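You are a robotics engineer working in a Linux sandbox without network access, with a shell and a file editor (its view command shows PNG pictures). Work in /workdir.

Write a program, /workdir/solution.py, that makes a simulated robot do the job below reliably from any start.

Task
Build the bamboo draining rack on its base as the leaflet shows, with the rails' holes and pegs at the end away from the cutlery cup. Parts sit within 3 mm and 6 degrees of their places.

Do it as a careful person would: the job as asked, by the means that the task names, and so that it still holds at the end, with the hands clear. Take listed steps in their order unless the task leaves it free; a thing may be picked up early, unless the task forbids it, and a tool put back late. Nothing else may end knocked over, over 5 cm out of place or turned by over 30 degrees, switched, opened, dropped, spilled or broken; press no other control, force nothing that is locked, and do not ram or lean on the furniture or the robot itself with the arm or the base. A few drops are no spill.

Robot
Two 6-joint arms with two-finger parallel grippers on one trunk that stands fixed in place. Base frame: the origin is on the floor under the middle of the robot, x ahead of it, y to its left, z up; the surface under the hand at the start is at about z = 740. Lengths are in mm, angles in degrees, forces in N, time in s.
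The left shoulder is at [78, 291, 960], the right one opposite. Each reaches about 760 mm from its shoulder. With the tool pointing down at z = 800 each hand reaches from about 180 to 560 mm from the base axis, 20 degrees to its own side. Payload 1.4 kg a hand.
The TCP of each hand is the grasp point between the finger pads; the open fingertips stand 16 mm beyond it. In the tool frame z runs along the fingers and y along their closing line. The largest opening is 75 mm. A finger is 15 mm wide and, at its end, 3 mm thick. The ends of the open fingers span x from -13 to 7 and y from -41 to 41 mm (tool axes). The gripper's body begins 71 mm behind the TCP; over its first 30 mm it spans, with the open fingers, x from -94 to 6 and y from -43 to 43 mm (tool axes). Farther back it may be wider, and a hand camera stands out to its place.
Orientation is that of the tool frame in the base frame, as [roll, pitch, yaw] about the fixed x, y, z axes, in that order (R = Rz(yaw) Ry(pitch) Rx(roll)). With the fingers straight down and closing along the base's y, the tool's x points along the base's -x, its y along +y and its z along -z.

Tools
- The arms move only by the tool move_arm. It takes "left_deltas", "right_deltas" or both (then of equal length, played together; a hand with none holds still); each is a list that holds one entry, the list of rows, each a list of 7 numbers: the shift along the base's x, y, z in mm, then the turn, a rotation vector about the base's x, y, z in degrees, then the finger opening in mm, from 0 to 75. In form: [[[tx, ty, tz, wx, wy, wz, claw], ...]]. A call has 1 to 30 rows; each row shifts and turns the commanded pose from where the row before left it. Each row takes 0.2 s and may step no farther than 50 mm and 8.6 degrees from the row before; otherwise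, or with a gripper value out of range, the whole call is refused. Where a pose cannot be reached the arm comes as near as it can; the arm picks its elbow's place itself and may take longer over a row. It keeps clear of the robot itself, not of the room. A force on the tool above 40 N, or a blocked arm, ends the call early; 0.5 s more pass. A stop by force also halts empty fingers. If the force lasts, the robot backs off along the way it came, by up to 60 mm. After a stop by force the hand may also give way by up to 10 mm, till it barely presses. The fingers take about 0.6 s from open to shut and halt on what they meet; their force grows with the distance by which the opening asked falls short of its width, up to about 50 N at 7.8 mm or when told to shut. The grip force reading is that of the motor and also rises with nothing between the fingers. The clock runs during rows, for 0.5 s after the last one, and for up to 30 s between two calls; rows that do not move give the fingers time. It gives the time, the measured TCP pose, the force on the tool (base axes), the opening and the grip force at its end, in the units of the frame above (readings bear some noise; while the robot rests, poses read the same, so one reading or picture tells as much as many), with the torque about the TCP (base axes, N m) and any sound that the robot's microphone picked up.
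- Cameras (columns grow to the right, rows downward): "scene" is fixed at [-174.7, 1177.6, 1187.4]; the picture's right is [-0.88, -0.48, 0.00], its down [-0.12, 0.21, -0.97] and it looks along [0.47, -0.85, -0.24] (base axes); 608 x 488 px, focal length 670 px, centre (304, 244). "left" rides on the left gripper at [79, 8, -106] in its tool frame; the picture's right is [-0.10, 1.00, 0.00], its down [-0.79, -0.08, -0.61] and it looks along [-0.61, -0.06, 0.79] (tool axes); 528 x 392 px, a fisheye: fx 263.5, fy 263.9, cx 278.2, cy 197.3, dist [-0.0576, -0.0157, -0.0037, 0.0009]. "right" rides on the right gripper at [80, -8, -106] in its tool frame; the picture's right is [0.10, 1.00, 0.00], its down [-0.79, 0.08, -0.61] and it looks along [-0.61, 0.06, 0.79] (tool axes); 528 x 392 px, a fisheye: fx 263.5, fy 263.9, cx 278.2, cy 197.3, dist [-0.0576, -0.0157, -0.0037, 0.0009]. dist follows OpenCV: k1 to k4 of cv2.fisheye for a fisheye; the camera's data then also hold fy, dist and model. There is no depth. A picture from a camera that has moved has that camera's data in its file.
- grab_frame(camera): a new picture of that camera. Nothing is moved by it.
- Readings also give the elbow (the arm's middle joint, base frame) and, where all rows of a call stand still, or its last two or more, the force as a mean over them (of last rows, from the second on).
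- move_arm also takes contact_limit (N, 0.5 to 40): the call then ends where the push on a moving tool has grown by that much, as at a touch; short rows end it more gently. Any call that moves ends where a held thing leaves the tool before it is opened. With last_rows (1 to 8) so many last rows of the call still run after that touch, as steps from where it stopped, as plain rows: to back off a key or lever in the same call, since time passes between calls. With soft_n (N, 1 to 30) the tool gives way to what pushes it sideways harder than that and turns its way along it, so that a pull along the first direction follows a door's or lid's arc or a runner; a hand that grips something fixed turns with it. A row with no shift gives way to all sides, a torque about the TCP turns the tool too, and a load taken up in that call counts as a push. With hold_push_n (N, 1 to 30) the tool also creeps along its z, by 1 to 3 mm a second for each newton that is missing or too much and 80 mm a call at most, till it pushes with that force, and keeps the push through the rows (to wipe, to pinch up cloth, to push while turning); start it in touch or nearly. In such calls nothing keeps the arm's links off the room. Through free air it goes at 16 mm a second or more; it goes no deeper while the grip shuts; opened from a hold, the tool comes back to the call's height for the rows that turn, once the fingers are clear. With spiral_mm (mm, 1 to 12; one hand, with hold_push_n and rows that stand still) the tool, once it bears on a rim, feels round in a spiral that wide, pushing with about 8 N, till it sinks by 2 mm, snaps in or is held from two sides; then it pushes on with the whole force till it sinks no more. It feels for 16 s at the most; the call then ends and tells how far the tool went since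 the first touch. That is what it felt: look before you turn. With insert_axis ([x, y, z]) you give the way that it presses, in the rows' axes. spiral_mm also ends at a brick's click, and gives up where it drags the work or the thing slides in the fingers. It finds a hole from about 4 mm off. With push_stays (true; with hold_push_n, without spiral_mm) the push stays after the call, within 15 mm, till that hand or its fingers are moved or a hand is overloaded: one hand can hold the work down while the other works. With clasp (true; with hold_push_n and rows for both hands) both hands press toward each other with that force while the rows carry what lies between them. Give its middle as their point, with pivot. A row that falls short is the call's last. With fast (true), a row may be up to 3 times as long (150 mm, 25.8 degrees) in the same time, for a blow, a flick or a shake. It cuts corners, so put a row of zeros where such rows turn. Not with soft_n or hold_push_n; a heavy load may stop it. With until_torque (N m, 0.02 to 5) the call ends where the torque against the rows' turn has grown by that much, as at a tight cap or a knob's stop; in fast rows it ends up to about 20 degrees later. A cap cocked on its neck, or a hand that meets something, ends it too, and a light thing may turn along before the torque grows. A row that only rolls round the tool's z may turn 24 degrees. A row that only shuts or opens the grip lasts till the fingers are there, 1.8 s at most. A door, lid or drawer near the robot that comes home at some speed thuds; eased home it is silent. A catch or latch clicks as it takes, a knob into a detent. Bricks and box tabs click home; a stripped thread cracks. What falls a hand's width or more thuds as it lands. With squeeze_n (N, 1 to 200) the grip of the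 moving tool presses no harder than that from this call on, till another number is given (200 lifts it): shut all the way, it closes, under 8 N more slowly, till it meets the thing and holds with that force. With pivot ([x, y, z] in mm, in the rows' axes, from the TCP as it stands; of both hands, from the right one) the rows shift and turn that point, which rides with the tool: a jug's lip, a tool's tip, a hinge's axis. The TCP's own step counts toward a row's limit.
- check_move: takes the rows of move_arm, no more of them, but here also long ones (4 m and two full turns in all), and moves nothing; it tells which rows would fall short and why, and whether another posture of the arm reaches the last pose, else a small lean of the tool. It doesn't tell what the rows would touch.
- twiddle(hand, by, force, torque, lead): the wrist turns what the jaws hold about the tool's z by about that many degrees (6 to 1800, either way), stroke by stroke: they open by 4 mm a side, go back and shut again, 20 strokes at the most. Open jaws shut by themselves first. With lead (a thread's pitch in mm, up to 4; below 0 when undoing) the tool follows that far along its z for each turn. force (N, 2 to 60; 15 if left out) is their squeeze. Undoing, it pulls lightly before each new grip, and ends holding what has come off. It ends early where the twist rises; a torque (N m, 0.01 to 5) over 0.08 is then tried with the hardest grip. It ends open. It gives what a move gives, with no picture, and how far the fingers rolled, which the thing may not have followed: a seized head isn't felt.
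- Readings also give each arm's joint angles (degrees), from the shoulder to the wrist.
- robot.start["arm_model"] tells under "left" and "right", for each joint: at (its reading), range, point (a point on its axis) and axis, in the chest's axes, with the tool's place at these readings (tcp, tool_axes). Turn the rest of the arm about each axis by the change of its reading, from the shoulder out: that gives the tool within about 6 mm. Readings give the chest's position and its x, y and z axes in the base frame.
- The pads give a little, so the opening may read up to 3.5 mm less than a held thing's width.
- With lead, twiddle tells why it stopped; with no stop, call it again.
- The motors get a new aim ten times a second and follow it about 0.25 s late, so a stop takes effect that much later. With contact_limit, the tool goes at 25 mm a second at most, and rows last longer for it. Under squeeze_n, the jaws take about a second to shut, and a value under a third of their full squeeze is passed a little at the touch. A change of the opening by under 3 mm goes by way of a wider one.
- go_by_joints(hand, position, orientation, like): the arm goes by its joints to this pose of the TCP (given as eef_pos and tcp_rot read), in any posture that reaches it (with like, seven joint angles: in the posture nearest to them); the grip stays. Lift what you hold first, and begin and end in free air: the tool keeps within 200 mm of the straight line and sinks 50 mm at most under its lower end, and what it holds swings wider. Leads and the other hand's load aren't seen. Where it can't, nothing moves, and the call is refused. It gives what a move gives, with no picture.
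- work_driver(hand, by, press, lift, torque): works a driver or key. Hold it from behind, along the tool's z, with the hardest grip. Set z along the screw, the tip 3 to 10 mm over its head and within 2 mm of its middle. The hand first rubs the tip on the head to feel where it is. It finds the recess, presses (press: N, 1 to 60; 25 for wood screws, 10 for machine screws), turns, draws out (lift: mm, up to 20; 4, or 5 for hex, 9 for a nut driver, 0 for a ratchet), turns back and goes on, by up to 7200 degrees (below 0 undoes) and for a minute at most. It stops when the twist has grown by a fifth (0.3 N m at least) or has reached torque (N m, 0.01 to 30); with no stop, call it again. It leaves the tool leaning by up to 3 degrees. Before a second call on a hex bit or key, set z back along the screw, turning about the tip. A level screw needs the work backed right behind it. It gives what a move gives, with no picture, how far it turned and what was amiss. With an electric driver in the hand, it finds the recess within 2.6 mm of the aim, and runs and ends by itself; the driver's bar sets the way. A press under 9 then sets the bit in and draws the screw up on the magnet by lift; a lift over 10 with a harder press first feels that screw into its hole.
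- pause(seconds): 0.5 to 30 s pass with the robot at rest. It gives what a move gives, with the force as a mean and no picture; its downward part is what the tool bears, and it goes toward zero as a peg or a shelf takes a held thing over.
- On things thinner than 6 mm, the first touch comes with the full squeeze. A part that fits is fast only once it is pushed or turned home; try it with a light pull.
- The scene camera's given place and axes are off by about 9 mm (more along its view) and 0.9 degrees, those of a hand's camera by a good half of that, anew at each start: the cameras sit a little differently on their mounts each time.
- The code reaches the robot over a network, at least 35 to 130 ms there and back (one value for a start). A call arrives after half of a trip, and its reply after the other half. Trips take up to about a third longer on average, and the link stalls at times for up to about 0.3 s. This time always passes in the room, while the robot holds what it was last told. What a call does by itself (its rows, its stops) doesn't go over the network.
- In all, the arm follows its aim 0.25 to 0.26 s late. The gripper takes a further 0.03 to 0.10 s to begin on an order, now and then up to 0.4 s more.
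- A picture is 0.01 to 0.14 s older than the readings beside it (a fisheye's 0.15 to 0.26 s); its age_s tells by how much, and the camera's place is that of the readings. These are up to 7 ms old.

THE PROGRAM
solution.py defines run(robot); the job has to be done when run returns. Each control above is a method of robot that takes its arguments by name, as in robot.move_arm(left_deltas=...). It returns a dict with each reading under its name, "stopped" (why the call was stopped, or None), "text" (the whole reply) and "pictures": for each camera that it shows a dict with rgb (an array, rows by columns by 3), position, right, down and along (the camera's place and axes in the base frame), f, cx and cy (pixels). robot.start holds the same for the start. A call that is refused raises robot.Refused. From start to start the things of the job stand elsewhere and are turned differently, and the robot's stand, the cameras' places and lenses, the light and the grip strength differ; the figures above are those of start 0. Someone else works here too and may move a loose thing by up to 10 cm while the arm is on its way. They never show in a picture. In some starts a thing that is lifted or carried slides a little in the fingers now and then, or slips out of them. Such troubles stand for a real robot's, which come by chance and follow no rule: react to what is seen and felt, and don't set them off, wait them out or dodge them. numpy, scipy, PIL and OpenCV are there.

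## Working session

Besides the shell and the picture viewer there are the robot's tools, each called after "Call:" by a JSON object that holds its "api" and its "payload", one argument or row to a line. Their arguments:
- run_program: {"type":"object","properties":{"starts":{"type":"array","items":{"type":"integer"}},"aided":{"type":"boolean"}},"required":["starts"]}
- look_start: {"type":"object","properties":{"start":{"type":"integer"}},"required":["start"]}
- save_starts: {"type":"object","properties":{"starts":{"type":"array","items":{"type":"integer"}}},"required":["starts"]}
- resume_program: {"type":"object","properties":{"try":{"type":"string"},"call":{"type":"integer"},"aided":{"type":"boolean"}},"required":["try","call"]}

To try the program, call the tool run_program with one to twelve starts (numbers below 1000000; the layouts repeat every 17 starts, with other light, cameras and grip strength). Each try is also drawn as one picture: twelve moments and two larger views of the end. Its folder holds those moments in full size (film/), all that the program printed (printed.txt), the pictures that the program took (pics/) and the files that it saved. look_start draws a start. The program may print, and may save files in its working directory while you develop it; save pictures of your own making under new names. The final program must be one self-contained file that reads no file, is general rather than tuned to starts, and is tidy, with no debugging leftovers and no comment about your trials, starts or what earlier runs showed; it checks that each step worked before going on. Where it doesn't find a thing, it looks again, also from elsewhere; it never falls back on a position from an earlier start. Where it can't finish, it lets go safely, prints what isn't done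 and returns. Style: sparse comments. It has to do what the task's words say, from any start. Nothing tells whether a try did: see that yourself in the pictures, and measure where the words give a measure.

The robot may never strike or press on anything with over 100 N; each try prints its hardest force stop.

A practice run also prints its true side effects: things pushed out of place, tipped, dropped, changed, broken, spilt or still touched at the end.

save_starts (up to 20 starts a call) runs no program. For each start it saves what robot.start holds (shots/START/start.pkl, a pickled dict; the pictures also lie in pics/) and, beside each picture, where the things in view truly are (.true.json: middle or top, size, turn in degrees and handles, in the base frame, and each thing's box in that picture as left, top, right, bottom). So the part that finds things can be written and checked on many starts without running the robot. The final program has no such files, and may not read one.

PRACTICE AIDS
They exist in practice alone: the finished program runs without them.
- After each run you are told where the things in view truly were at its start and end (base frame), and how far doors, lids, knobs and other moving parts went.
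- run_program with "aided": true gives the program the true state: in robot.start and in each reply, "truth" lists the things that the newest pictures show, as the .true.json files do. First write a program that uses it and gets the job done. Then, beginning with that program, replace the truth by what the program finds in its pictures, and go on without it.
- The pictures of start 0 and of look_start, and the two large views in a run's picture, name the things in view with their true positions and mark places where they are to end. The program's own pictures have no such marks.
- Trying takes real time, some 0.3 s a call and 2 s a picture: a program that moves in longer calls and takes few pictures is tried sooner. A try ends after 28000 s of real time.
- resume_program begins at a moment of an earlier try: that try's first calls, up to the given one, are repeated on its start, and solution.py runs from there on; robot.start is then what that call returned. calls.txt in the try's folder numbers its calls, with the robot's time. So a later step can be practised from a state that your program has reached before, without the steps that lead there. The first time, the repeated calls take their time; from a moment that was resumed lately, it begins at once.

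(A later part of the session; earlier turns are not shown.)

```bash
cd /workdir && cat m/50_arm.py m/60_grasp.py
```

```text
# ---------------------------------------------------------------- the arms

# What an arm's readings leave out, as typical values and their spreads.
ERRORS = {
    "stand": ((0, 0, 0, 0, 0, 0), (20, 20, 5, 0.7, 0.7, 3)),
    "mount": ((0, 0, 0, 0, 0, 0), (5, 5, 5, 0.35, 0.35, 0.35)),
    "zero": ((0, 0, 0, 0, 0, 0), (0.1, 1.5, 1.5, 2, 2, 2)),
    "sag": ((0, 0, 0, 0.7, 0, 0), (0.01, 0.2, 0.2, 0.7, 0.7, 0.01)),
    "play": ((-0.17, -0.07, -0.01, -0.08, -0.07, -0.04), (0.1, 0.05, 0.05, 0.1, 0.1, 0.1)),
    "scale": ((0, 0, 0, 0, 0, 0), (0.5, 0.5, 0.5, 0.7, 0.7, 0.7)),
    "local": ((0, 0, 0, 0, 0, 0), (0.05, 0.05, 0.05, 0.1, 0.1, 0.1)),
}
TYPICAL, UNSURE = (np.array([v[i] for v in ERRORS.values()], float).ravel() for i in range(2))
MOUNT, LOCAL = slice(6, 12), slice(36, 42)
Q_MIDDLE = np.array([0.0, 40.0, 80.0, 60.0, 90.0, 0.0])


class Trouble(Exception):
    pass


def loads(hand, q):
    """The torque of the arm's weight on each joint."""
    T, points, axes = chain(hand, q)
    centres = np.vstack([(points[1:4] + points[2:5]) / 2, points[4], apply(T, (-44, 0, -90))])
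    arms = centres[:, None] - points
    carried = np.tri(5, 6, 1) * np.array([1.3, 1.0, 0.45, 0.4, 0.7])[:, None]
    return 9.81e-3 * (carried * (arms[..., 0] * axes[:, 1] - arms[..., 1] * axes[:, 0])).sum(0)


def reading(reply, hand):
    return pose(reply[hand + "_eef_pos"], Rotation.from_euler("xyz", reply[hand + "_tcp_rot"], True).as_matrix())


def stride(A, B):
    """The step from A to B, as a share of the longest row."""
    d = offset(B, A)
    return max(np.linalg.norm(d[:3]) / 48.0, np.linalg.norm(d[3:]) / 8.3)


class Arm:
    """One arm. Its pictures teach it where its hand truly is."""

    def __init__(self, robot, hand):
        self.robot, self.hand = robot, hand
        pic = robot.start["pictures"].get(hand) or robot.grab_frame(camera=hand)["pictures"][hand]
        self.lens, self.white = Lens(pic), whiteness(pic["rgb"])
        self.aim = reading(robot.start, hand)
        axes = Rotation.from_matrix(np.c_[pic["right"], pic["down"], pic["along"]]).as_matrix()
        self.given_mount = inv(self.aim) @ pose(pic["position"], axes)
        self.shoulder, self.frame, self.placed = pose((60, 300 * SIDE[hand], 960)), np.eye(4), False
        self.errors, self.doubt = TYPICAL.copy(), np.diag(UNSURE ** 2)
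        self.q, self.lean = ik(hand, self.aim), np.zeros(6)
        self.width = robot.start[hand + "_gripper_width"]
        self.claw = min(self.width, OPEN)
        self.held, self.grip, self.grasp, self.stopped = None, None, None, False

    def stand(self, errors=None):
        return self.frame @ nudged(self.shoulder, (self.errors if errors is None else errors)[:6]) @ inv(self.shoulder)

    def mount(self, errors=None):
        return nudged(self.given_mount, (self.errors if errors is None else errors)[MOUNT])

    def skew(self, q, lean, errors=None):
        """True joint angles less their readings."""
        zero, sag, play, scale, local = (self.errors if errors is None else errors)[12:].reshape(5, 6)
        return zero + sag * loads(self.hand, q) + play * lean + scale * np.radians(q - Q_MIDDLE) + local

    def joints(self, errors=None):
        return self.q + self.skew(self.q, self.lean, errors)

    def tcp(self, errors=None):
        return self.stand(errors) @ fk(self.hand, self.joints(errors))

    def camera(self, errors=None):
        return self.tcp(errors) @ self.mount(errors)

    def solve(self, T):
        return ik(self.hand, inv(self.stand()) @ T)

    def slack(self, q):
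        return slack(None if q is None else q - self.errors[12:18])

    def bodies(self, q, width):
        stand = self.stand()
        T, points, axes = chain(self.hand, q)
        links = [Body("link", shape, stand @ pose(p, np.c_[np.cross(axes[1], z), axes[1], z]))
                 for shape, p, z in zip(LINKS, points[1:], unit(np.diff(points[1:5], axis=0)))]
        return gripper(stand @ T, width) + links

    def picture(self):
        rgb = self.robot.grab_frame(camera=self.hand)["pictures"][self.hand]["rgb"]
        return View(rgb, self.lens, self.camera(), self.white)

    def find_mount(self, view):
        """Learn the camera's place from the fingers in its picture."""
        fingers, camera = gripper(np.eye(4), self.width)[:2], view.T
        view.T = self.given_mount
        m = view.outline(fingers, fingers)
        inward = m["across"] * np.where(m["paint"][1] > 0, 0.012, -0.012)[:, None]
        light = np.minimum(tones(view.rgb)[..., 0], -0.7)
        shifts = np.array(list(itertools.product(np.arange(-16, 17, 2.0), repeat=3)))
        outer, inner = (sample(light, view.pixels(m["P"] + s * inward - shifts[:, None])) for s in (-1, 1))
        view.T = shifted(view.T, shifts[(np.clip(outer - inner, -0.3, 0.3) @ m["weight"]).argmax()])
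        view.doubt = np.diag(UNSURE[MOUNT] ** 2)
        found, expected = agreement(align([view], [view], fingers, fingers, 6))
        if found > 0.5 * expected:
            self.errors[MOUNT] = offset(view.T, self.given_mount)
            self.doubt[MOUNT, MOUNT] = view.doubt + spread(0.3, 0.1, 0.3, 0, 0, 0)
        view.T = camera
        return found / expected

    def learn(self, view, base, wanted, bodies):
        """Place the view by what it shows, and correct the arm's errors and the loose base by that."""
        camera, stayed = self.camera(), (base.T, base.doubt)
        J = np.array([offset(self.camera(self.errors + d), camera) for d in 0.01 * np.eye(len(TYPICAL))]).T / 0.01
        doubt = J @ self.doubt @ J.T + spread(0.15, 0.15, 0.15, 0.03, 0.03, 0.03)
        blur = np.sqrt(np.diag(doubt + base.doubt) @ (1, 1, 1, 20, 20, 20))

        def cases():
            for reach in (6, 16, 36):
                if view.fit < GOOD_FIT or blur > reach / 3:
                    yield reach, stayed, False
            if view.fit < GOOD_FIT and self.placed:
                yield 24, (self.frame @ find_base([view], self.frame), spread(8, 8, 0.01, 0.01, 0.01, 3)), True

        best = camera, doubt, *stayed
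        for reach, (base.T, base.doubt), moved in cases():
            view.T, view.doubt = camera, doubt
            matches = align([view, base], [view], wanted, bodies, reach)
            (found, expected), (own, shown) = agreement(matches), agreement(matches, base)
            jump = offset(view.T, camera)
            fit = (found - 0.2 * jump @ np.linalg.solve(doubt, jump)) / expected
            proven = own > GOOD_FIT * shown + 20 and 5 < np.linalg.norm(offset(base.T, stayed[0])) < 130
            if fit > max(view.fit + 0.02, FAIR_FIT) and (proven or not moved):
                view.fit, best = fit, (view.T, view.doubt, base.T, base.doubt)
            view.T = camera
        view.T, view.doubt, base.T, base.doubt = best
        gain = self.doubt @ J.T @ np.linalg.inv(doubt)
        self.errors += gain @ offset(view.T, camera)
        self.doubt -= gain @ (doubt - view.doubt) @ gain.T
        self.placed |= view.fit > 0

    def play(self, path, claw=None, rest=0):
        """Go through these true joint angles, aiming past each by the stiction; set the claw halfway."""
        aims, before = [self.aim], self.joints()
        for q in path:
            way = np.clip((q - before) / 0.04, -1, 1)
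            aim = fk(self.hand, q - self.skew(q - self.errors[12:18], way) + way * STICTION)
            last, n = aims[-1], int(stride(aims[-1], aim)) + 1
            aims += [nudged(last, offset(aim, last) * (k + 1) / n) for k in range(n)]
            before = q
        aims += [aims[-1]] * rest
        claws = [self.claw] * max(0, len(aims) // 2 - 1)
        self.claw = self.claw if claw is None else float(claw)
        rows = [[*map(float, offset(b, a).round(5)), opening]
                for a, b, opening in zip(aims, aims[1:], claws + [self.claw] * len(aims))]
        for k in range(0, len(rows), 30):
            reply = self.robot.move_arm(**{self.hand + "_deltas": [rows[k:k + 30]]})
            stop = reply["stopped"] or "out of reach" * ("out of reach" in reply["text"])
            if stop:
                break
        self.aim, self.stopped = (reading(reply, self.hand), True) if stop else (aims[-1], self.stopped)
        self.read(reply)
        if self.held and self.claw == 0 and not self.holds():
            raise Trouble("the %s slipped out of the %s hand" % (self.held.kind, self.hand))
        if stop:
            raise Trouble("the %s arm was stopped: %s" % (self.hand, stop))

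    def holds(self):
        return max(self.grasp.width - 6, 0.25) < self.width < self.grasp.width + 6

    def read(self, reply):
        q = ik(self.hand, reading(reply, self.hand))
        q = np.delete(reply[self.hand + "_joint angles"], 2) if q is None else q
        keep = np.exp(-np.linalg.norm(q - self.q) / 25.0 - 0.02)
        self.errors[LOCAL] *= keep
        self.doubt[LOCAL] *= keep
        self.doubt[:, LOCAL] *= keep
        self.doubt[LOCAL, LOCAL] += (1 - keep ** 2) * np.diag(UNSURE[LOCAL] ** 2)
        aimed = ik(self.hand, self.aim)
        self.lean = np.zeros(6) if aimed is None else np.tanh(2.5 * (aimed - q) / STICTION)
        self.q, self.width = q, reply[self.hand + "_gripper_width"]

    def follow(self, path, speed=0.8, claw=None, rest=1):
        """Run along a path of joint angles, starting and ending gently."""
        path = np.array(path)
        poses = [fk(self.hand, q) for q in path]
        steps = np.maximum(list(map(stride, poses, poses[1:])), np.abs(np.diff(path, axis=0)).max(1) / 9)
        way = np.r_[0, np.cumsum(steps + 1e-9)]
        n = int(way[-1] / speed) + 3
        pace = np.minimum(np.minimum(np.arange(n) + 1.0, n - np.arange(n) - 0.5), 2.2)
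        marks = np.cumsum(pace) / pace.sum() * way[-1]
        self.play(np.array([np.interp(marks, way, joint) for joint in path.T]).T, claw, rest)

    def line(self, *poses):
        """Joint angles along straight lines from here through these poses."""
        poses = [self.tcp(), *poses]
        path = [self.solve(nudged(A, offset(B, A) * t)) for A, B in zip(poses, poses[1:])
                for t in np.linspace(0, 1, 3 + int(4 * stride(A, B)))[1:]]
        return [self.joints()] + [q for q in path if q is not None]

    def trim(self, q, share=0.3):
        """Put a share of what the hand is off q down to a drift of its aim; after a stop, all of it."""
        left = offset(fk(self.hand, self.joints()), fk(self.hand, q))
        self.aim = nudged(self.aim, left if self.stopped else share * np.clip(left, -4, 4))
        expected, self.stopped = self.stopped, np.linalg.norm(left[:3]) > 20
        if self.stopped and not expected:
            raise Trouble("the %s arm didn't get to its place" % self.hand)

    def reach(self, *poses, close=np.inf, speed=0.2):
        """Go through these poses in free air, and then to the last one again while the hand isn't close to it."""
        for _ in range(4):
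            path, poses = self.line(*poses), poses[-1:]
            self.follow(path, speed)
            self.trim(path[-1])
            if self.miss(poses[-1]) < close:
                break

    def miss(self, T):
        return np.linalg.norm(offset(T, self.tcp()))


# ---------------------------------------------------------------- places and grasps

class Place:
    """Where a part belongs in the base's frame, how far it goes in, into what, and from how high."""

    def __init__(self, name, kind, T, depth, on="base", over=20):
        self.name, self.kind, self.T, self.depth, self.on, self.rise = name, kind, T, depth, on, depth + over


RAILS = (("far", 42), ("near", -42))
PLACES = [
    *(Place(side + " end piece", "end piece", pose((0, 125 * SIDE[side], FLOOR + 22.5)), 12) for side in HANDS),
    *(Place(side + " rail", "rail", pose((x, 0, FLOOR + 41), rz(-90)), 20, "end piece") for side, x in RAILS),
    *(Place("%s peg %d" % (side, k + 1), "peg", pose((x, 90 - 45 * k, FLOOR + 81.5)), 18, side + " rail")
      for side, x in RAILS for k in range(3)),
    Place("cup", "cup", pose((0, -68, FLOOR + 42.5), rz(90)), 10, over=62),
    Place("divider", "divider", pose((0, -68, FLOOR + 56)), 82, "cup"),
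]
TOLERANCE = np.array([2.8, 2.8, 2.8, 5, 5, 5])
TWINS = {kind: [pose(R=rz(a)) for a in range(0, 360, {"rail": 360, "peg": 15}.get(kind, 180))] for kind in SHAPES}

# The turn that takes y to the closing line, the width, the points held, how far the fingertips pass them, a cost.
PINCHES = {
    "end piece": [(rx(0), 12, [(x, 0, z) for x in (0, -20, 20) for z in (10, 3, -5)], (8,), 0),
                  (rx(90), 45, [(x, 0, 0) for x in (0, -20, 20, -61, 61)], (3.5,), 3),
                  (rz(90), 62.4, [(0, 0, z) for z in (17, 20, 24, 28)], (0, 3.5), 4),
                  (rz(90), 17.2, [(x, 0, z) for x in (-61.4, 61.4) for z in (17, 24, 28)], (0, 3.5), 6)],
    "rail": [(rz(a), 20, [(x, 0, 0) for x in (0, -22, 22, -45, 45, -68, 68)], (8,), 0) for a in (0, 180)]
    + [(rx(a), 32, [(x, 0, 0) for x in (-22, 22, 45, -68, 68)], (7,), 3) for a in (90, -90)],
    "peg": [(rx(0), 12, [(0, 0, 27), (0, 0, -27)], (9,), 0),
            (rx(0), 12, [(0, 0, z) for z in (0, 27, -27)], (0, 4), 4)],
    "cup": [(rx(0), 52, [(x, 0, z) for x in (0, -18, 18) for z in (29, 0, -25)], (8,), 0),
            (rz(90), 2.3, [(-33.9, 0, 32), (33.9, 0, 32)], (8,), 4)],
    "divider": [(rx(0), 3, [(0, 0, z) for z in (42, 0, -30)], (7,), 0),
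                (rz(90), 45, [(0, 0, z) for z in (0, -25, 25)], (1,), 4)],
}
PAD = np.array([(x, 0, 16 - a) for a in np.arange(1, 30) for x in np.arange(5.5, -6.1 - 0.884 * a, -1)])


class Grasp:
    """A pose of the tool in a part's frame."""

    def __init__(self, T, width, cost=0.0, leeway=2.0):
        self.T, self.width, self.cost, self.leeway = T, width, cost, leeway
        self.opening = min(width + 20, OPEN)


def grasps(kind):
    part, found = Body(kind, SHAPES[kind], np.eye(4)), []
    for turn, width, points, depths, cost in PINCHES[kind]:
        for point, beyond, tilt in itertools.product(points, depths, range(-180, 180, 10)):
            T = pose(point, turn @ ry(180 - tilt)) @ pose((0, 0, beyond - 16))
            area = (part.shape.distance(apply(T, PAD + (0, width / 2 - 0.8, 0))) < 0).sum()
            if area >= 22 and gap(gripper(T, width + 8), [part], 2) > 1.2:
                found.append(Grasp(T, width, cost + 0.05 * np.linalg.norm(point) + 150 / area, min(1 + area / 150, 2.5)))
    return sorted(found, key=lambda grasp: grasp.cost)


def heights(shape, T, seat):
    """How far the corners of a part at T are above their places."""
    corners = box(*np.c_[shape.lo, shape.hi].ravel())
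    return (apply(T, corners) - apply(seat, corners))[:, 2]


def upward(T):
    """The steepest way along the fingers' pads."""
    return unit((0, 0, 1) - T[2, 1] * T[:3, 1])


def hover(T, part):
    """The pose above T in which the fingers are clear of the part."""
    top = apply(part.T, part.shape.points)[:, 2].max()
    return shifted(T, upward(T) * np.clip(top + 32 - T[2, 3], 30, 70))


def strain(arm, q):
    """The cost of a posture that is near the joints' limits or stretched out."""
    room = arm.slack(q)
    if room < 3:
        return np.inf
    return 0.4 * max(0, 12 - room) + 0.2 * max(0, 50 - q[2]) + ((q[4] - 90) / 50) ** 2 + (q[5] / 120) ** 2
```

```bash
cd /workdir && cat m/70_cell.py m/75_plan.py
```

```text
# ---------------------------------------------------------------- moving about and looking

LOOKOUTS = {"left": ((-40, 40), (-40, 230), (-20, 400)),
            "right": ((-40, -60), (-80, -240), (-70, -430), (100, -440), (140, -300))}
PLAY = np.array([1.8, 1.8, 0, 0, 0, 0.6])
MARGINS = np.array([18, 46])
SWEEP = np.array([1, 1, 1, 0.6, 0.6, 0.4])
EVERYWHERE = np.array([-215, 300, -600, 600])


class Cell:
    """Both arms and what they know of the table."""

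    def __init__(self, robot):
        self.arms = [Arm(robot, hand) for hand in HANDS]
        self.fixtures = [Body(kind, shape, np.eye(4)) for kind, shape in FIXTURES.items()]
        *self.marks, self.leaflet = self.fixtures
        self.base, self.parts, self.lost, self.busy = self.marks[0], [], [], self.arms[0]
        self.base.doubt = spread(3, 3, 0.01, 0.01, 0.01, 1)

    def other(self, arm):
        return self.arms[arm is self.arms[0]]

    def obstacles(self, arm, *but):
        return [b for b in self.fixtures + self.parts if b not in but] + [Body("stand", STAND, arm.stand())]

    def clearance(self, arm, q, obstacles, enough):
        *hand, upper, fore, wrist = arm.bodies(q, max(arm.width, arm.claw))
        if arm.held:
            hand.append(Body("load", arm.held.shape, hand[2].T @ arm.grip))
        return gap(hand + [fore, wrist], obstacles, gap([upper], hand[2:], enough))

    def route(self, arm, goal):
        """A path of joint angles to the goal that keeps off everything known, or None."""
        other, start, rng = self.other(arm), arm.joints(), np.random.default_rng(0)
        theirs = other.bodies(other.joints(), other.width)
        obstacles = self.obstacles(arm, arm.held) + theirs

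        def room(q):
            return np.array([self.clearance(arm, q, obstacles, MARGINS[0] + 2),
                             gap(arm.bodies(q, arm.width), theirs, MARGINS[1] + 2)])

        def lifted(q, z, inward):
            T = fk(arm.hand, q)
            T[:2, 3] += inward * (arm.shoulder[:2, 3] - T[:2, 3])
            above = ik(arm.hand, raised(T, max(0, z - T[2, 3])))
            return above if arm.slack(above) > 1 else q

        def candidates():
            for z, inward in [(0, 0), *itertools.product(range(860, 1080, 35), (0, 0.12, 0.25, -0.15))]:
                yield [lifted(q, z, inward) for q in (start, goal)]
            for _ in range(300):
                if least > 3:
                    tries = detour + rng.normal(size=(2, 6)) * rng.choice((0, 3, 10), (2, 1))
                    yield [q if arm.slack(q) > 1 else before for q, before in zip(tries, detour)]

        least, detour, best, ends = np.inf, None, None, (room(start), room(goal))
        for vias in candidates():
            corners = [start, *vias, goal]
            path = np.vstack([np.linspace(a, b, 2 + int(np.abs((b - a) * SWEEP).max() / 2))
                              for a, b in zip(corners, corners[1:])])
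            way = np.r_[0, np.cumsum(np.abs(np.diff(path, axis=0)).max(1))][:, None]
            wanted, lack = np.minimum(MARGINS, np.minimum(ends[0] + way, ends[1] + way[-1] - way) - 2), 0
            for k in rng.permutation(len(path)):
                lack = max(lack, *(wanted[k] - room(path[k])))
                if lack >= least:
                    break
            else:
                least, detour, best = lack, vias, path
                if lack == 0:
                    break
        return best if least < 8 else None

    def travel(self, arm, T, claw=None):
        goal = arm.solve(T)
        path = None if arm.slack(goal) < 0 else self.route(arm, goal)
        if path is None:
            raise Trouble("no free way for the %s arm" % arm.hand)
        arm.follow(path, 0.6 if arm.held else 0.85, claw)
        arm.trim(goal, 0.15)

    def park(self, arm):
        s = SIDE[arm.hand]
        T = arm.stand() @ tool((290, 390 * s, 985), 20 * s)
        if stride(arm.tcp(), T) > 1:
            self.travel(arm, T)

    def snap(self, arm):
        view, other = arm.picture(), self.other(arm)
        view.free = view.without(gripper(arm.tcp(), arm.width)[:3] + other.bodies(other.joints(), other.width))
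        return view

    def look(self, arm):
        """Take a picture, and correct the arm and the base with all on it by it."""
        before = self.base.T
        self.base.doubt = self.base.doubt + spread(0.15, 0.15, 0, 0, 0, 0.04)
        self.carry()
        for _ in range(2):
            view = self.snap(arm)
            view.balance()
            arm.learn(view, self.base, self.marks, self.fixtures + self.parts)
            if view.fit:
                break
        for part in self.parts:
            if part.place:
                part.T = self.base.T @ inv(before) @ part.T
        self.carry()
        return view

    def carry(self):
        for arm in self.arms:
            if arm.held:
                arm.held.T = arm.tcp() @ arm.grip

    def find_grip(self, arm, views):
        """Measure how the part sits in the fingers; a slide shows well only in a second view."""
        part, tcp, fits = arm.held, views[0].T @ inv(arm.mount()), []
        J = block_diag(tcp[:3, :3], tcp[:3, :3])
        J[:3, 3:] = tcp[:3, :3] @ np.radians(np.cross(np.eye(3), arm.grip[:3, 3])).T
        for drop, size, reach in ((0, 1, 5), (0, 4, 10), (7, 4, 10), (4, 8, 24)):
            part.T = shifted(tcp @ arm.grip, -drop * upward(tcp))
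            part.doubt = J @ spread(size, 0.3, size, 0.5, size, 0.5) @ J.T
            matches = align([part], views, [part], self.fixtures + self.parts, reach, 0.05)
            fit = sum(found / (expected + 10) for found, expected in (agreement([m]) for m in matches))
            fits.append((fit - 0.03 * np.sqrt(size), part.T))
        part.T = max(fits, key=lambda fit: fit[0])[1]
        arm.grip = inv(tcp) @ part.T

    def confirm(self, part, views, size):
        """Fit the part again, up to some times size from where it was. Is it there?"""
        before = part.T
        if part.place:
            seat = self.base.T @ part.place.T
            part.T = nudged(seat, np.clip(offset(part.T, seat), -PLAY, PLAY))
            part.doubt = spread(*(0.5 * size * PLAY + 0.05))
        else:
            settle(part, size)
        if merit(part, views, self.fixtures + self.parts, 3 + 3 * size, 0.33) > 0:
            return True
        part.T = before
        return False

    def vantage(self, arm, point, distance, heading, slant, shunned=()):
        """A free pose from which the camera has the point well in view, or None."""
        for yaw, tilt, more in sorted(itertools.product((0, -20, 20, -45, 45, -80, 80), range(-20, 61, 10), (0, 60)),
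                                      key=lambda a: abs(a[0]) + abs(a[1] - slant) + a[2] / 2):
            back = (distance + more) * np.array([0.31, 0, -0.95]) + (-80, 0, 106)
            T = tool(point, heading + yaw, tilt) @ pose(back)
            q = arm.solve(T)
            if (arm.slack(q) > 4 and self.clearance(arm, q, self.obstacles(arm, arm.held), 30) >= 30
                    and gap(arm.bodies(q, 0), shunned, MARGINS[1]) >= MARGINS[1]):
                return T
        return None

    def post_watch(self, arm):
        """Set the other hand to look at this one's part from the side. Which arms see it then?"""
        other, tcp = self.other(arm), arm.tcp()
        across = tcp[:2, 1] * np.sign(tcp[:2, 1] @ (1, SIDE[arm.hand]))
        postures = [q for q in (arm.solve(raised(tcp, z)) for z in (-60, 0, 30)) if q is not None]
        shunned = [body for q in postures for body in arm.bodies(q, OPEN)]
        T = self.vantage(other, (tcp @ arm.grip)[:3, 3], 280, bearing(across), 30, shunned)
        try:
            if T is not None:
                self.travel(other, T, 0)
                return [arm, other]
        except Trouble:
            self.park(other)
        return [arm]

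    def find_rack(self):
        """Find the base in both cameras and calibrate the arms on it."""
        for arm in self.arms:
            arm.find_mount(arm.picture())
        T = find_base([self.snap(arm) for arm in self.arms], np.eye(4))
        for arm in self.arms:
            arm.frame = inv(T)

    def find_leaflet(self, views):
        """Narrow the room that is kept free for the leaflet down to where it stands."""
        best = GOOD_FIT
        for y in range(-75, 100, 30):
            body = Body("leaflet", LEAFLET, pose((270, y, 0)), spread(20, 20, 0.1, 0.1, 0.1, 6))
            found, expected = agreement(align([body], views, [body], self.marks + [body], 24))
            if found > best * expected:
                best, self.leaflet.shape, self.leaflet.T = found / expected, LEAFLET, shifted(body.T, (-6, 0, 0))

    def use(self, arm):
        self.busy = arm
        self.park(self.other(arm))

    def visit(self, arm, spots, distance=310):
        """Views of these spots, each given by x, y and a turn of the camera."""
        views = []
        for x, y, turn in spots:
            heading = 0.6 * bearing((x, y) - (arm.stand() @ arm.shoulder)[:2, 3]) + turn
            T = self.vantage(arm, (x, y, FLOOR), distance, heading, -8)
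            if T is not None:
                self.use(arm)
                self.travel(arm, T, 0)
                if not arm.placed:
                    arm.frame = inv(find_base([self.snap(arm)], arm.frame))
                views.append(self.look(arm))
        return [view for view in views if view.fit]

    def survey(self, turn=0):
        return [view for arm in self.arms for view in self.visit(arm, [(*spot, turn) for spot in LOOKOUTS[arm.hand]])]

    def inspect(self, x, y, turn):
        """Views of one spot from several sides."""
        arms = sorted(self.arms, key=lambda arm: arm is not self.busy)
        return [view for arm in arms for view in self.visit(arm, [(x, y, turn - 40), (x, y, turn + 40)], 290)]

    def missing(self, kind):
        return sum(place.kind == kind for place in PLACES) - sum(part.kind == kind for part in self.parts)

    def open_places(self):
        return [place for place in PLACES if not any(part.place is place for part in self.parts)]

    def lose(self, part):
        self.parts.remove(part)
        self.lost.append(part)

    def examine(self, place, views):
        """Take up the part that is at this place, if there is one, as fitted if it sits home."""
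        seat = self.seat(place)
        part = Body(place.kind, SHAPES[place.kind], seat, spread(0.8, 0.8, 3, 1.5, 1.5, 0.5))
        if merit(part, nearest_views(views, seat), self.fixtures + self.parts + [part], 12, 0.35) <= 0:
            return False
        self.parts.append(part)
        if np.abs(heights(part.shape, part.T, seat)).max() < 4.5 and np.abs(offset(part.T, seat) / TOLERANCE).max() < 1:
            part.place = place
            if place.kind not in HOLDERS:
                self.confirm(part, nearest_views(views, seat), 1)
        return part.place is place

    def take_stock(self, views, area=EVERYWHERE):
        """Check the parts that these views show, and seek in them all whose place isn't known."""
        if not views:
            raise Trouble("the base wasn't seen")
        safe = [arm.held for arm in self.arms] + [under for part in self.parts if part.place
                                                  for under in self.supports(part.place)]
        for part in [part for part in self.parts if part not in safe]:
            copy = Body(part.kind, part.shape, part.T, spread(1, 1, 0.5, 1, 1, 1))
            rest = [body for body in self.fixtures + self.parts if body is not part]
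            gone = merit(copy, nearest_views(views, part.T), rest + [copy], 5, 0.25) <= 0 and copy.shown > 25
            if gone or not part.place and any(np.linalg.norm(offset(part.T, self.seat(place))[:3]) < 8
                                              for place in self.open_places() if place.kind == part.kind):
                self.lose(part)
        for place in self.open_places():
            near = [part for part in self.parts if part.kind == place.kind
                    and np.linalg.norm(offset(part.T, self.seat(place))[:3]) < 25]
            if self.missing(place.kind) and not near and (place.on == "base" or self.supports(place)):
                self.examine(place, views)
        for kind in ("peg", "divider", "rail", "end piece", "cup") * 2:
            for T in HOLDERS.get(kind, ()):
                part = Body(kind, SHAPES[kind], T, spread(1, 1, 0.3, 1, 1, 1))
                if (self.missing(kind) and gap([part], [p for p in self.parts if p.kind == kind], 5) == 5
                        and merit(part, nearest_views(views, T), self.fixtures + self.parts + [part], 6, 0.3) > 0):
                    self.parts.append(part)
            hints = [part.T for part in self.lost[-4:] if part.kind == kind]
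            while self.missing(kind) and (part := seek(kind, views, self.fixtures + self.parts, hints, area)):
                self.parts.append(part)

    def seat(self, place):
        """The pose for this place, as the base and the parts under it stand."""
        under = [part.T @ inv(part.place.T) @ place.T for part in self.supports(place)]
        if len(under) < 2:
            return under[0] if under else self.base.T @ place.T
        ends = [apply(part.T, (place.T[0, 3], 0, 18.5)) for part in self.supports(place)]
        along = ends[0] - ends[1]
        return pose(np.mean(ends, 0), rz(bearing(along * np.sign(along @ under[0][:3, 0]))))

    def supports(self, place):
        return [part for part in self.parts if part.place and place.on in (part.kind, part.place.name)]


# ---------------------------------------------------------------- planning

BACK = pose((0, 0, -45))
MEETING_COST, HOPELESS = 13.0, 1000.0
MEETING_SPOTS = [(x, y, z) for x, y in ((330, 0), (420, -60), (420, 60)) for z in (870, 950)]
ATTITUDES = [R for R in Rotation.random(700, random_state=1).as_matrix() if R[2, 2] < 0.2 and R[0, 2] > -0.4]


class Hold:
    """An arm with a grasp on a part that is at T."""

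    def __init__(self, arm, grasp, part, T, cost):
        self.arm, self.grasp, self.part, self.T, self.cost = arm, grasp, part, T, cost


def cheapest(holds):
    return min(filter(None, holds), key=lambda hold: hold.cost, default=None)


class Planner(Cell):
    def __init__(self, robot):
        super().__init__(robot)
        self.grasps = {kind: grasps(kind) for kind in SHAPES}

    def hold(self, arm, grasp, part, rise, *but):
        """The best way to have this grasp on the part and to raise it, or None."""
        ground = [b for b in self.fixtures if b.kind in ("table", "board") or b is self.base and not part.place]
        obstacles, choices, best = self.obstacles(arm, part, *but, *ground), [], None
        for twin in TWINS[part.kind]:
            at = part.T @ twin @ grasp.T
            if at[2, 2] < -0.2 and abs(at[2, 1]) < 0.8 and strain(arm, arm.solve(at)) < np.inf:
                qs = [arm.solve(T) for T in (at, hover(at, part), raised(at, rise))]
                choices.append((max(strain(arm, q) for q in qs) + 4 + 4 * at[2, 2] + grasp.cost / 2, twin, qs))
        for cost, twin, qs in sorted(choices, key=lambda c: c[0]):
            if cost >= (best.cost if best else np.inf):
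                break
            low, high = (arm.bodies(q, grasp.opening) for q in qs[:2])
            fingers = low[:2] + gripper(low[2].T, grasp.width)[:2]
            room = gap(fingers + high[:2], obstacles, gap(low[2:4] + low[5:] + high[2:4], obstacles + ground, 17) - 5)
            if room > (3 if part.place else 1.5) and gap(fingers, ground, 1) > 0.8:
                best = cheapest([best, Hold(arm, grasp, part, part.T @ twin, cost + 36 / room - 3)])
        return best

    def put(self, arm, grasp, place, *but):
        seated = Body(place.kind, SHAPES[place.kind], self.seat(place))
        seated.place = place
        return self.hold(arm, grasp, seated, place.rise, *but)

    def meeting(self, giver, taker):
        """Holds of both arms on the part in the air, or None."""
        part, best = giver.part, (np.inf, None)
        for twin in TWINS[part.kind][::6 if part.kind == "peg" else 1]:
            tools = [giver.grasp.T, twin @ taker.grasp.T]
            hands = [gripper(T, h.grasp.opening) + gripper(T, h.grasp.width)[:2] + gripper(T @ BACK, h.grasp.opening)
                     for T, h in zip(tools, (giver, taker))]
            if gap(hands[0], hands[1], 9) < 8:
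                continue
            choices = []
            for spot, R in itertools.product(MEETING_SPOTS, ATTITUDES):
                T = giver.arm.stand() @ pose(spot, R) @ inv(tools[0])
                qs = [taker.arm.solve(T @ tools[1])]
                if strain(taker.arm, qs[0]) < 3:
                    qs += [taker.arm.solve(T @ tools[1] @ BACK)] + [giver.arm.solve(T @ tools[0] @ B) for B in (np.eye(4), BACK)]
                    arms = [taker.arm] * 2 + [giver.arm] * 2
                    choices.append((max(map(strain, arms, qs)) + 0.02 * (spot[2] - 860), T, list(zip(arms, qs))))
            for cost, T, postures in sorted(choices, key=lambda c: c[0])[:60]:
                if cost >= best[0]:
                    break
                bodies = [arm.bodies(q, OPEN) for arm, q in postures]
                if (gap([Body("load", part.shape, T)], self.obstacles(giver.arm, part), 25) >= 25
                        and all(self.clearance(arm, q, self.obstacles(arm, part), 25) >= 25 for arm, q in postures)
                        and gap(bodies[0][2:] + bodies[1][2:], bodies[2][2:], 25) >= 25):
                    best = cost, [Hold(h.arm, h.grasp, part, U, cost) for h, U in ((giver, T), (taker, T @ twin))]
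        return best[1]

    def plan(self, parts, place):
        """The cost, the place, and the holds that take one of the parts there, through any meetings."""
        picks, puts, best = [], [], (HOPELESS, None)
        for grasp, arm in itertools.product(self.grasps[place.kind], self.arms):
            if grasp.cost >= best[0]:
                break
            put = self.put(arm, grasp, place, *parts)
            pick = cheapest(self.hold(arm, grasp, part, 35) for part in parts if put or best[0] > MEETING_COST)
            picks, puts = picks + [pick] * bool(pick), puts + [put] * bool(put)
            cost = pick.cost + put.cost + 2 * (arm is not self.busy) if pick and put else np.inf
            if cost < best[0]:
                best = cost, [pick, put]
        pairs = sorted(itertools.product(picks, puts), key=lambda pair: pair[0].cost + pair[1].cost)
        relays = [[pick, put] for pick, put in pairs if pick.arm is not put.arm][:2000]
        relays += [[pick, Hold(self.other(put.arm), grasp, pick.part, None, grasp.cost), put]
                   for pick, put in pairs[:6] if pick.arm is put.arm for grasp in self.grasps[place.kind][::7]]
        for relay in relays:
            cost, holds = sum(hold.cost for hold in relay) + MEETING_COST * (len(relay) - 1), []
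            for giver, taker in zip(relay, relay[1:]):
                both = cost < best[0] and self.meeting(giver, taker)
                cost, holds = (cost, holds + both) if both else (np.inf, holds)
            if cost < best[0]:
                best = cost, [relay[0], *holds, relay[-1]]
        return best[0], place, best[1]

    def choose(self, parts, places):
        """The plan to carry out next; two parts are shared between two places at the least cost."""
        if len(parts) == len(places) == 2:
            ways = [[self.plan([part], place) for part, place in zip(order, places)] for order in (parts, parts[::-1])]
            plans = min(ways, key=lambda way: way[0][0] + way[1][0])
        else:
            plans = [self.plan(parts, place) for place in places]
        return min(plans, key=lambda plan: plan[0])
```

```bash
cd /workdir && cat m/80_work.py m/90_run.py
```

```text
# ---------------------------------------------------------------- picking and fitting

SPOTS = plane(-4, 4, -4, 4, 0, 0.25)


def bell(P, width):
    return np.exp(-0.5 * (P * P).sum(-1) / width ** 2)


class Builder(Planner):
    def pick(self, hold):
        arm, part, grasp = hold.arm, hold.part, hold.grasp
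        part.T = hold.T
        self.use(arm)
        self.travel(arm, hover(part.T @ grasp.T, part), grasp.opening)
        if not self.confirm(part, [self.look(arm)], 3):
            self.lose(part)
            raise Trouble("the %s isn't where it was" % part.kind)
        above = shifted(hover(part.T @ grasp.T, part), -8 * upward(part.T @ grasp.T))
        arm.reach(above, part.T @ grasp.T)
        self.confirm(part, [self.look(arm)], 1)
        if arm.miss(part.T @ grasp.T) > grasp.leeway:
            arm.reach(part.T @ grasp.T, close=grasp.leeway)
        if arm.miss(part.T @ grasp.T) > 2.5 * grasp.leeway:
            raise Trouble("the %s hand doesn't get round the %s" % (arm.hand, part.kind))
        self.seize(hold)
        arm.reach(raised(arm.tcp(), 35))

    def seize(self, hold):
        arm, part, grasp = hold.arm, hold.part, hold.grasp
        slip = offset(inv(arm.tcp()) @ part.T @ grasp.T, np.eye(4)) * (1, 0, 1, 0, 1, 0)
        arm.grasp, arm.grip = grasp, nudged(np.eye(4), slip) @ inv(grasp.T)
        arm.play([], 0, 2)
        if not arm.holds():
            arm.play([], grasp.opening, 2)
            raise Trouble("the %s hand missed the %s" % (arm.hand, part.kind))
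        arm.held = part

    def release(self, arm):
        part, arm.held = arm.held, None
        part.T = arm.tcp() @ arm.grip
        arm.play([arm.joints()] * 2)
        arm.play([], arm.grasp.opening, 2)

    def hand_over(self, giver, taker):
        part, arm = giver.part, taker.arm
        self.travel(giver.arm, giver.T @ inv(giver.arm.grip))
        view = self.look(giver.arm)
        twin = inv(giver.T) @ taker.T
        part.T, giver.arm.grip = part.T @ twin, giver.arm.grip @ twin
        self.travel(arm, part.T @ taker.grasp.T @ BACK, taker.grasp.opening)
        for size, back in ((3, -30), (1.5, 0)):
            self.confirm(part, [self.look(arm), view], size)
            arm.reach(part.T @ taker.grasp.T @ pose((0, 0, back)), part.T @ taker.grasp.T)
        self.seize(taker)
        self.release(giver.arm)
        giver.arm.follow(giver.arm.line(giver.arm.tcp() @ BACK), 0.25)
        self.use(arm)

    def insert(self, hold, place):
        """Lower the part into its place; where it lands on a rim, lift it and try the next likeliest spot."""
        arm, part, level = hold.arm, hold.arm.held, place.depth
        twin = min(TWINS[part.kind], key=lambda T: np.linalg.norm(offset(self.seat(place) @ T, hold.T)))
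        arm.grip, foot = arm.grip @ inv(twin), (0, 0, part.shape.lo[2])
        odds = bell(SPOTS, 1.2)

        def at(z, aside=np.zeros(3)):
            return raised(shifted(self.seat(place), aside), z) @ inv(arm.grip)

        def left():
            return heights(part.shape, arm.tcp() @ arm.grip, self.seat(place))

        def lift(z, aside):
            now = left().mean()
            first = raised(arm.tcp(), z - now) if z > now else at(0.85 * now + 0.15 * z, aside)
            arm.reach(first, at(z, aside), speed=0.15)

        def sight():
            views = [self.look(each) for each in watchers]
            self.find_grip(arm, views)
            for under in self.supports(place):
                self.confirm(under, views, 1)

        self.travel(arm, at(place.rise))
        watchers = self.post_watch(arm)
        sight()
        for attempt in range(14):
            aside = SPOTS.reshape(-1, 3)[ndimage.gaussian_filter(odds, 2).argmax()]
            lift(level + 6, aside)
            if attempt % 3 == 2:
                sight()
            arm.follow(arm.line(at(level + 4, aside), at(level - 8, aside)), 0.05)
            landed = (apply(arm.tcp() @ arm.grip, foot) - apply(self.seat(place), foot)) * (1, 1, 0)
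            if left().max() < level - 2.5:
                arm.follow(arm.line(at(-8, landed / 2)), 0.08 + level / 500)
            else:
                arm.trim(arm.solve(shifted(arm.tcp(), aside - landed)))
                odds = odds * (1 - 0.85 * bell(SPOTS - landed, 0.7))
            self.base.doubt = self.base.doubt + spread(0.7, 0.7, 0, 0, 0, 0.2)
            if np.abs(left()).max() < (3.5 if place.depth < 50 else 5):
                break
            level = min(left().max(), place.depth) if left().max() > 0 else place.depth
        else:
            lift(place.rise, aside)
            raise Trouble("the %s doesn't go in" % place.name)
        self.release(arm)
        arm.follow(arm.line(hover(arm.tcp(), part)), 0.25)
        views = [self.look(each) for each in watchers]
        self.lose(part)
        if not self.examine(place, views):
            raise Trouble("the %s wasn't seen to sit home" % place.name)

    def set_down(self, arm):
        """Put the held part on a free spot of the board."""
        part, grasp = arm.held, Grasp(inv(arm.grip), arm.grasp.width)
        others, holds = [b for b in self.obstacles(arm, part) if b.kind not in ("table", "board")], []
        for x, y, rest, flip, yaw in itertools.product((-128, -60, 10), range(-300, 301, 75), RESTS[part.kind],
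                                                       FLIPS[:2], range(0, 360, 45)):
            R = rz(yaw) @ rest @ flip
            half = np.abs(R) @ part.shape.half
            there = Body(part.kind, part.shape, pose((x, y, BOARD + half[2] + 4), R))
            if x - half[0] > -170 and abs(y) + half[1] < 370 and gap([there], others, 20) == 20:
                holds.append(self.hold(arm, grasp, there, 35, part))
        hold = cheapest(holds)
        if not hold:
            raise Trouble("there is no room to put the %s down" % part.kind)
        self.use(arm)
        self.travel(arm, raised(hold.T @ grasp.T, 30))
        arm.follow(arm.line(raised(hold.T @ grasp.T, -6)), 0.1)
        self.release(arm)
        arm.follow(arm.line(hover(arm.tcp(), part)), 0.25)

    def step(self):
        """Fit one more part."""
        first, *later = self.open_places()
        places = [first] + [place for place in later if place.kind == first.kind != "peg"]
        for arm in (arm for arm in self.arms if arm.held):
            for place in (place for place in places if place.kind == arm.held.kind):
                put = self.put(arm, Grasp(inv(arm.grip), arm.grasp.width), place, arm.held)
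                if put:
                    self.use(arm)
                    return self.insert(put, place)
            self.set_down(arm)
        parts = [part for part in self.parts if part.kind == first.kind and not part.place]
        _, place, holds = self.choose(parts, places)
        if not holds:
            raise Trouble("no %s %s" % (first.kind, "can be grasped" if parts else "was found"))
        self.pick(holds[0])
        for giver, taker in zip(holds[1::2], holds[2::2]):
            self.hand_over(giver, taker)
        return self.insert(holds[-1], place)

    def withdraw(self):
        for arm in self.arms:
            if arm.held and not arm.holds():
                part, arm.held = arm.held, None
                if part is not self.other(arm).held:
                    part.T = arm.tcp() @ arm.grip
                    self.lose(part)
        for arm in self.arms:
            if arm.tcp()[2, 3] < 900:
                arm.reach(raised(arm.tcp(), 30))

    def recover(self, turn):
        """Look about where the trouble was, and everywhere if a part stays missing."""
        x, y = self.busy.tcp()[:2, 3]
        self.withdraw()
        self.base.doubt = self.base.doubt + spread(3, 3, 0, 0, 0, 1)
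        views = self.inspect(x, y, turn / 2)
        self.take_stock(views)
        if any(map(self.missing, SHAPES)):
            self.take_stock(views + self.survey(turn))

    def build(self):
        self.find_rack()
        for attempt in range(14):
            try:
                if attempt:
                    self.recover(45 * np.sin(2.4 * attempt))
                else:
                    views = self.survey()
                    self.find_leaflet(views)
                    self.take_stock(views)
                while self.open_places():
                    self.step()
                    if not self.open_places():
                        self.take_stock(self.visit(self.busy, [(0, -30, -30), (0, 30, 30)], 330))
                return
            except Trouble as trouble:
                print(trouble)

    def leave(self):
        """Put down what is still held, and take the hands away."""
        for arm in self.arms * 3:
            try:
                self.withdraw()
                if arm.held:
                    self.set_down(arm)
                self.park(arm)
            except Trouble as trouble:
                print(trouble)


def run(robot):
    builder = Builder(robot)
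    try:
        builder.build()
    except (robot.Refused, ValueError) as error:
        print("can't go on:", error)
    builder.leave()
    left = ", ".join(place.name for place in builder.open_places())
    print("not fitted: " + left if left else "the rack is built")
```

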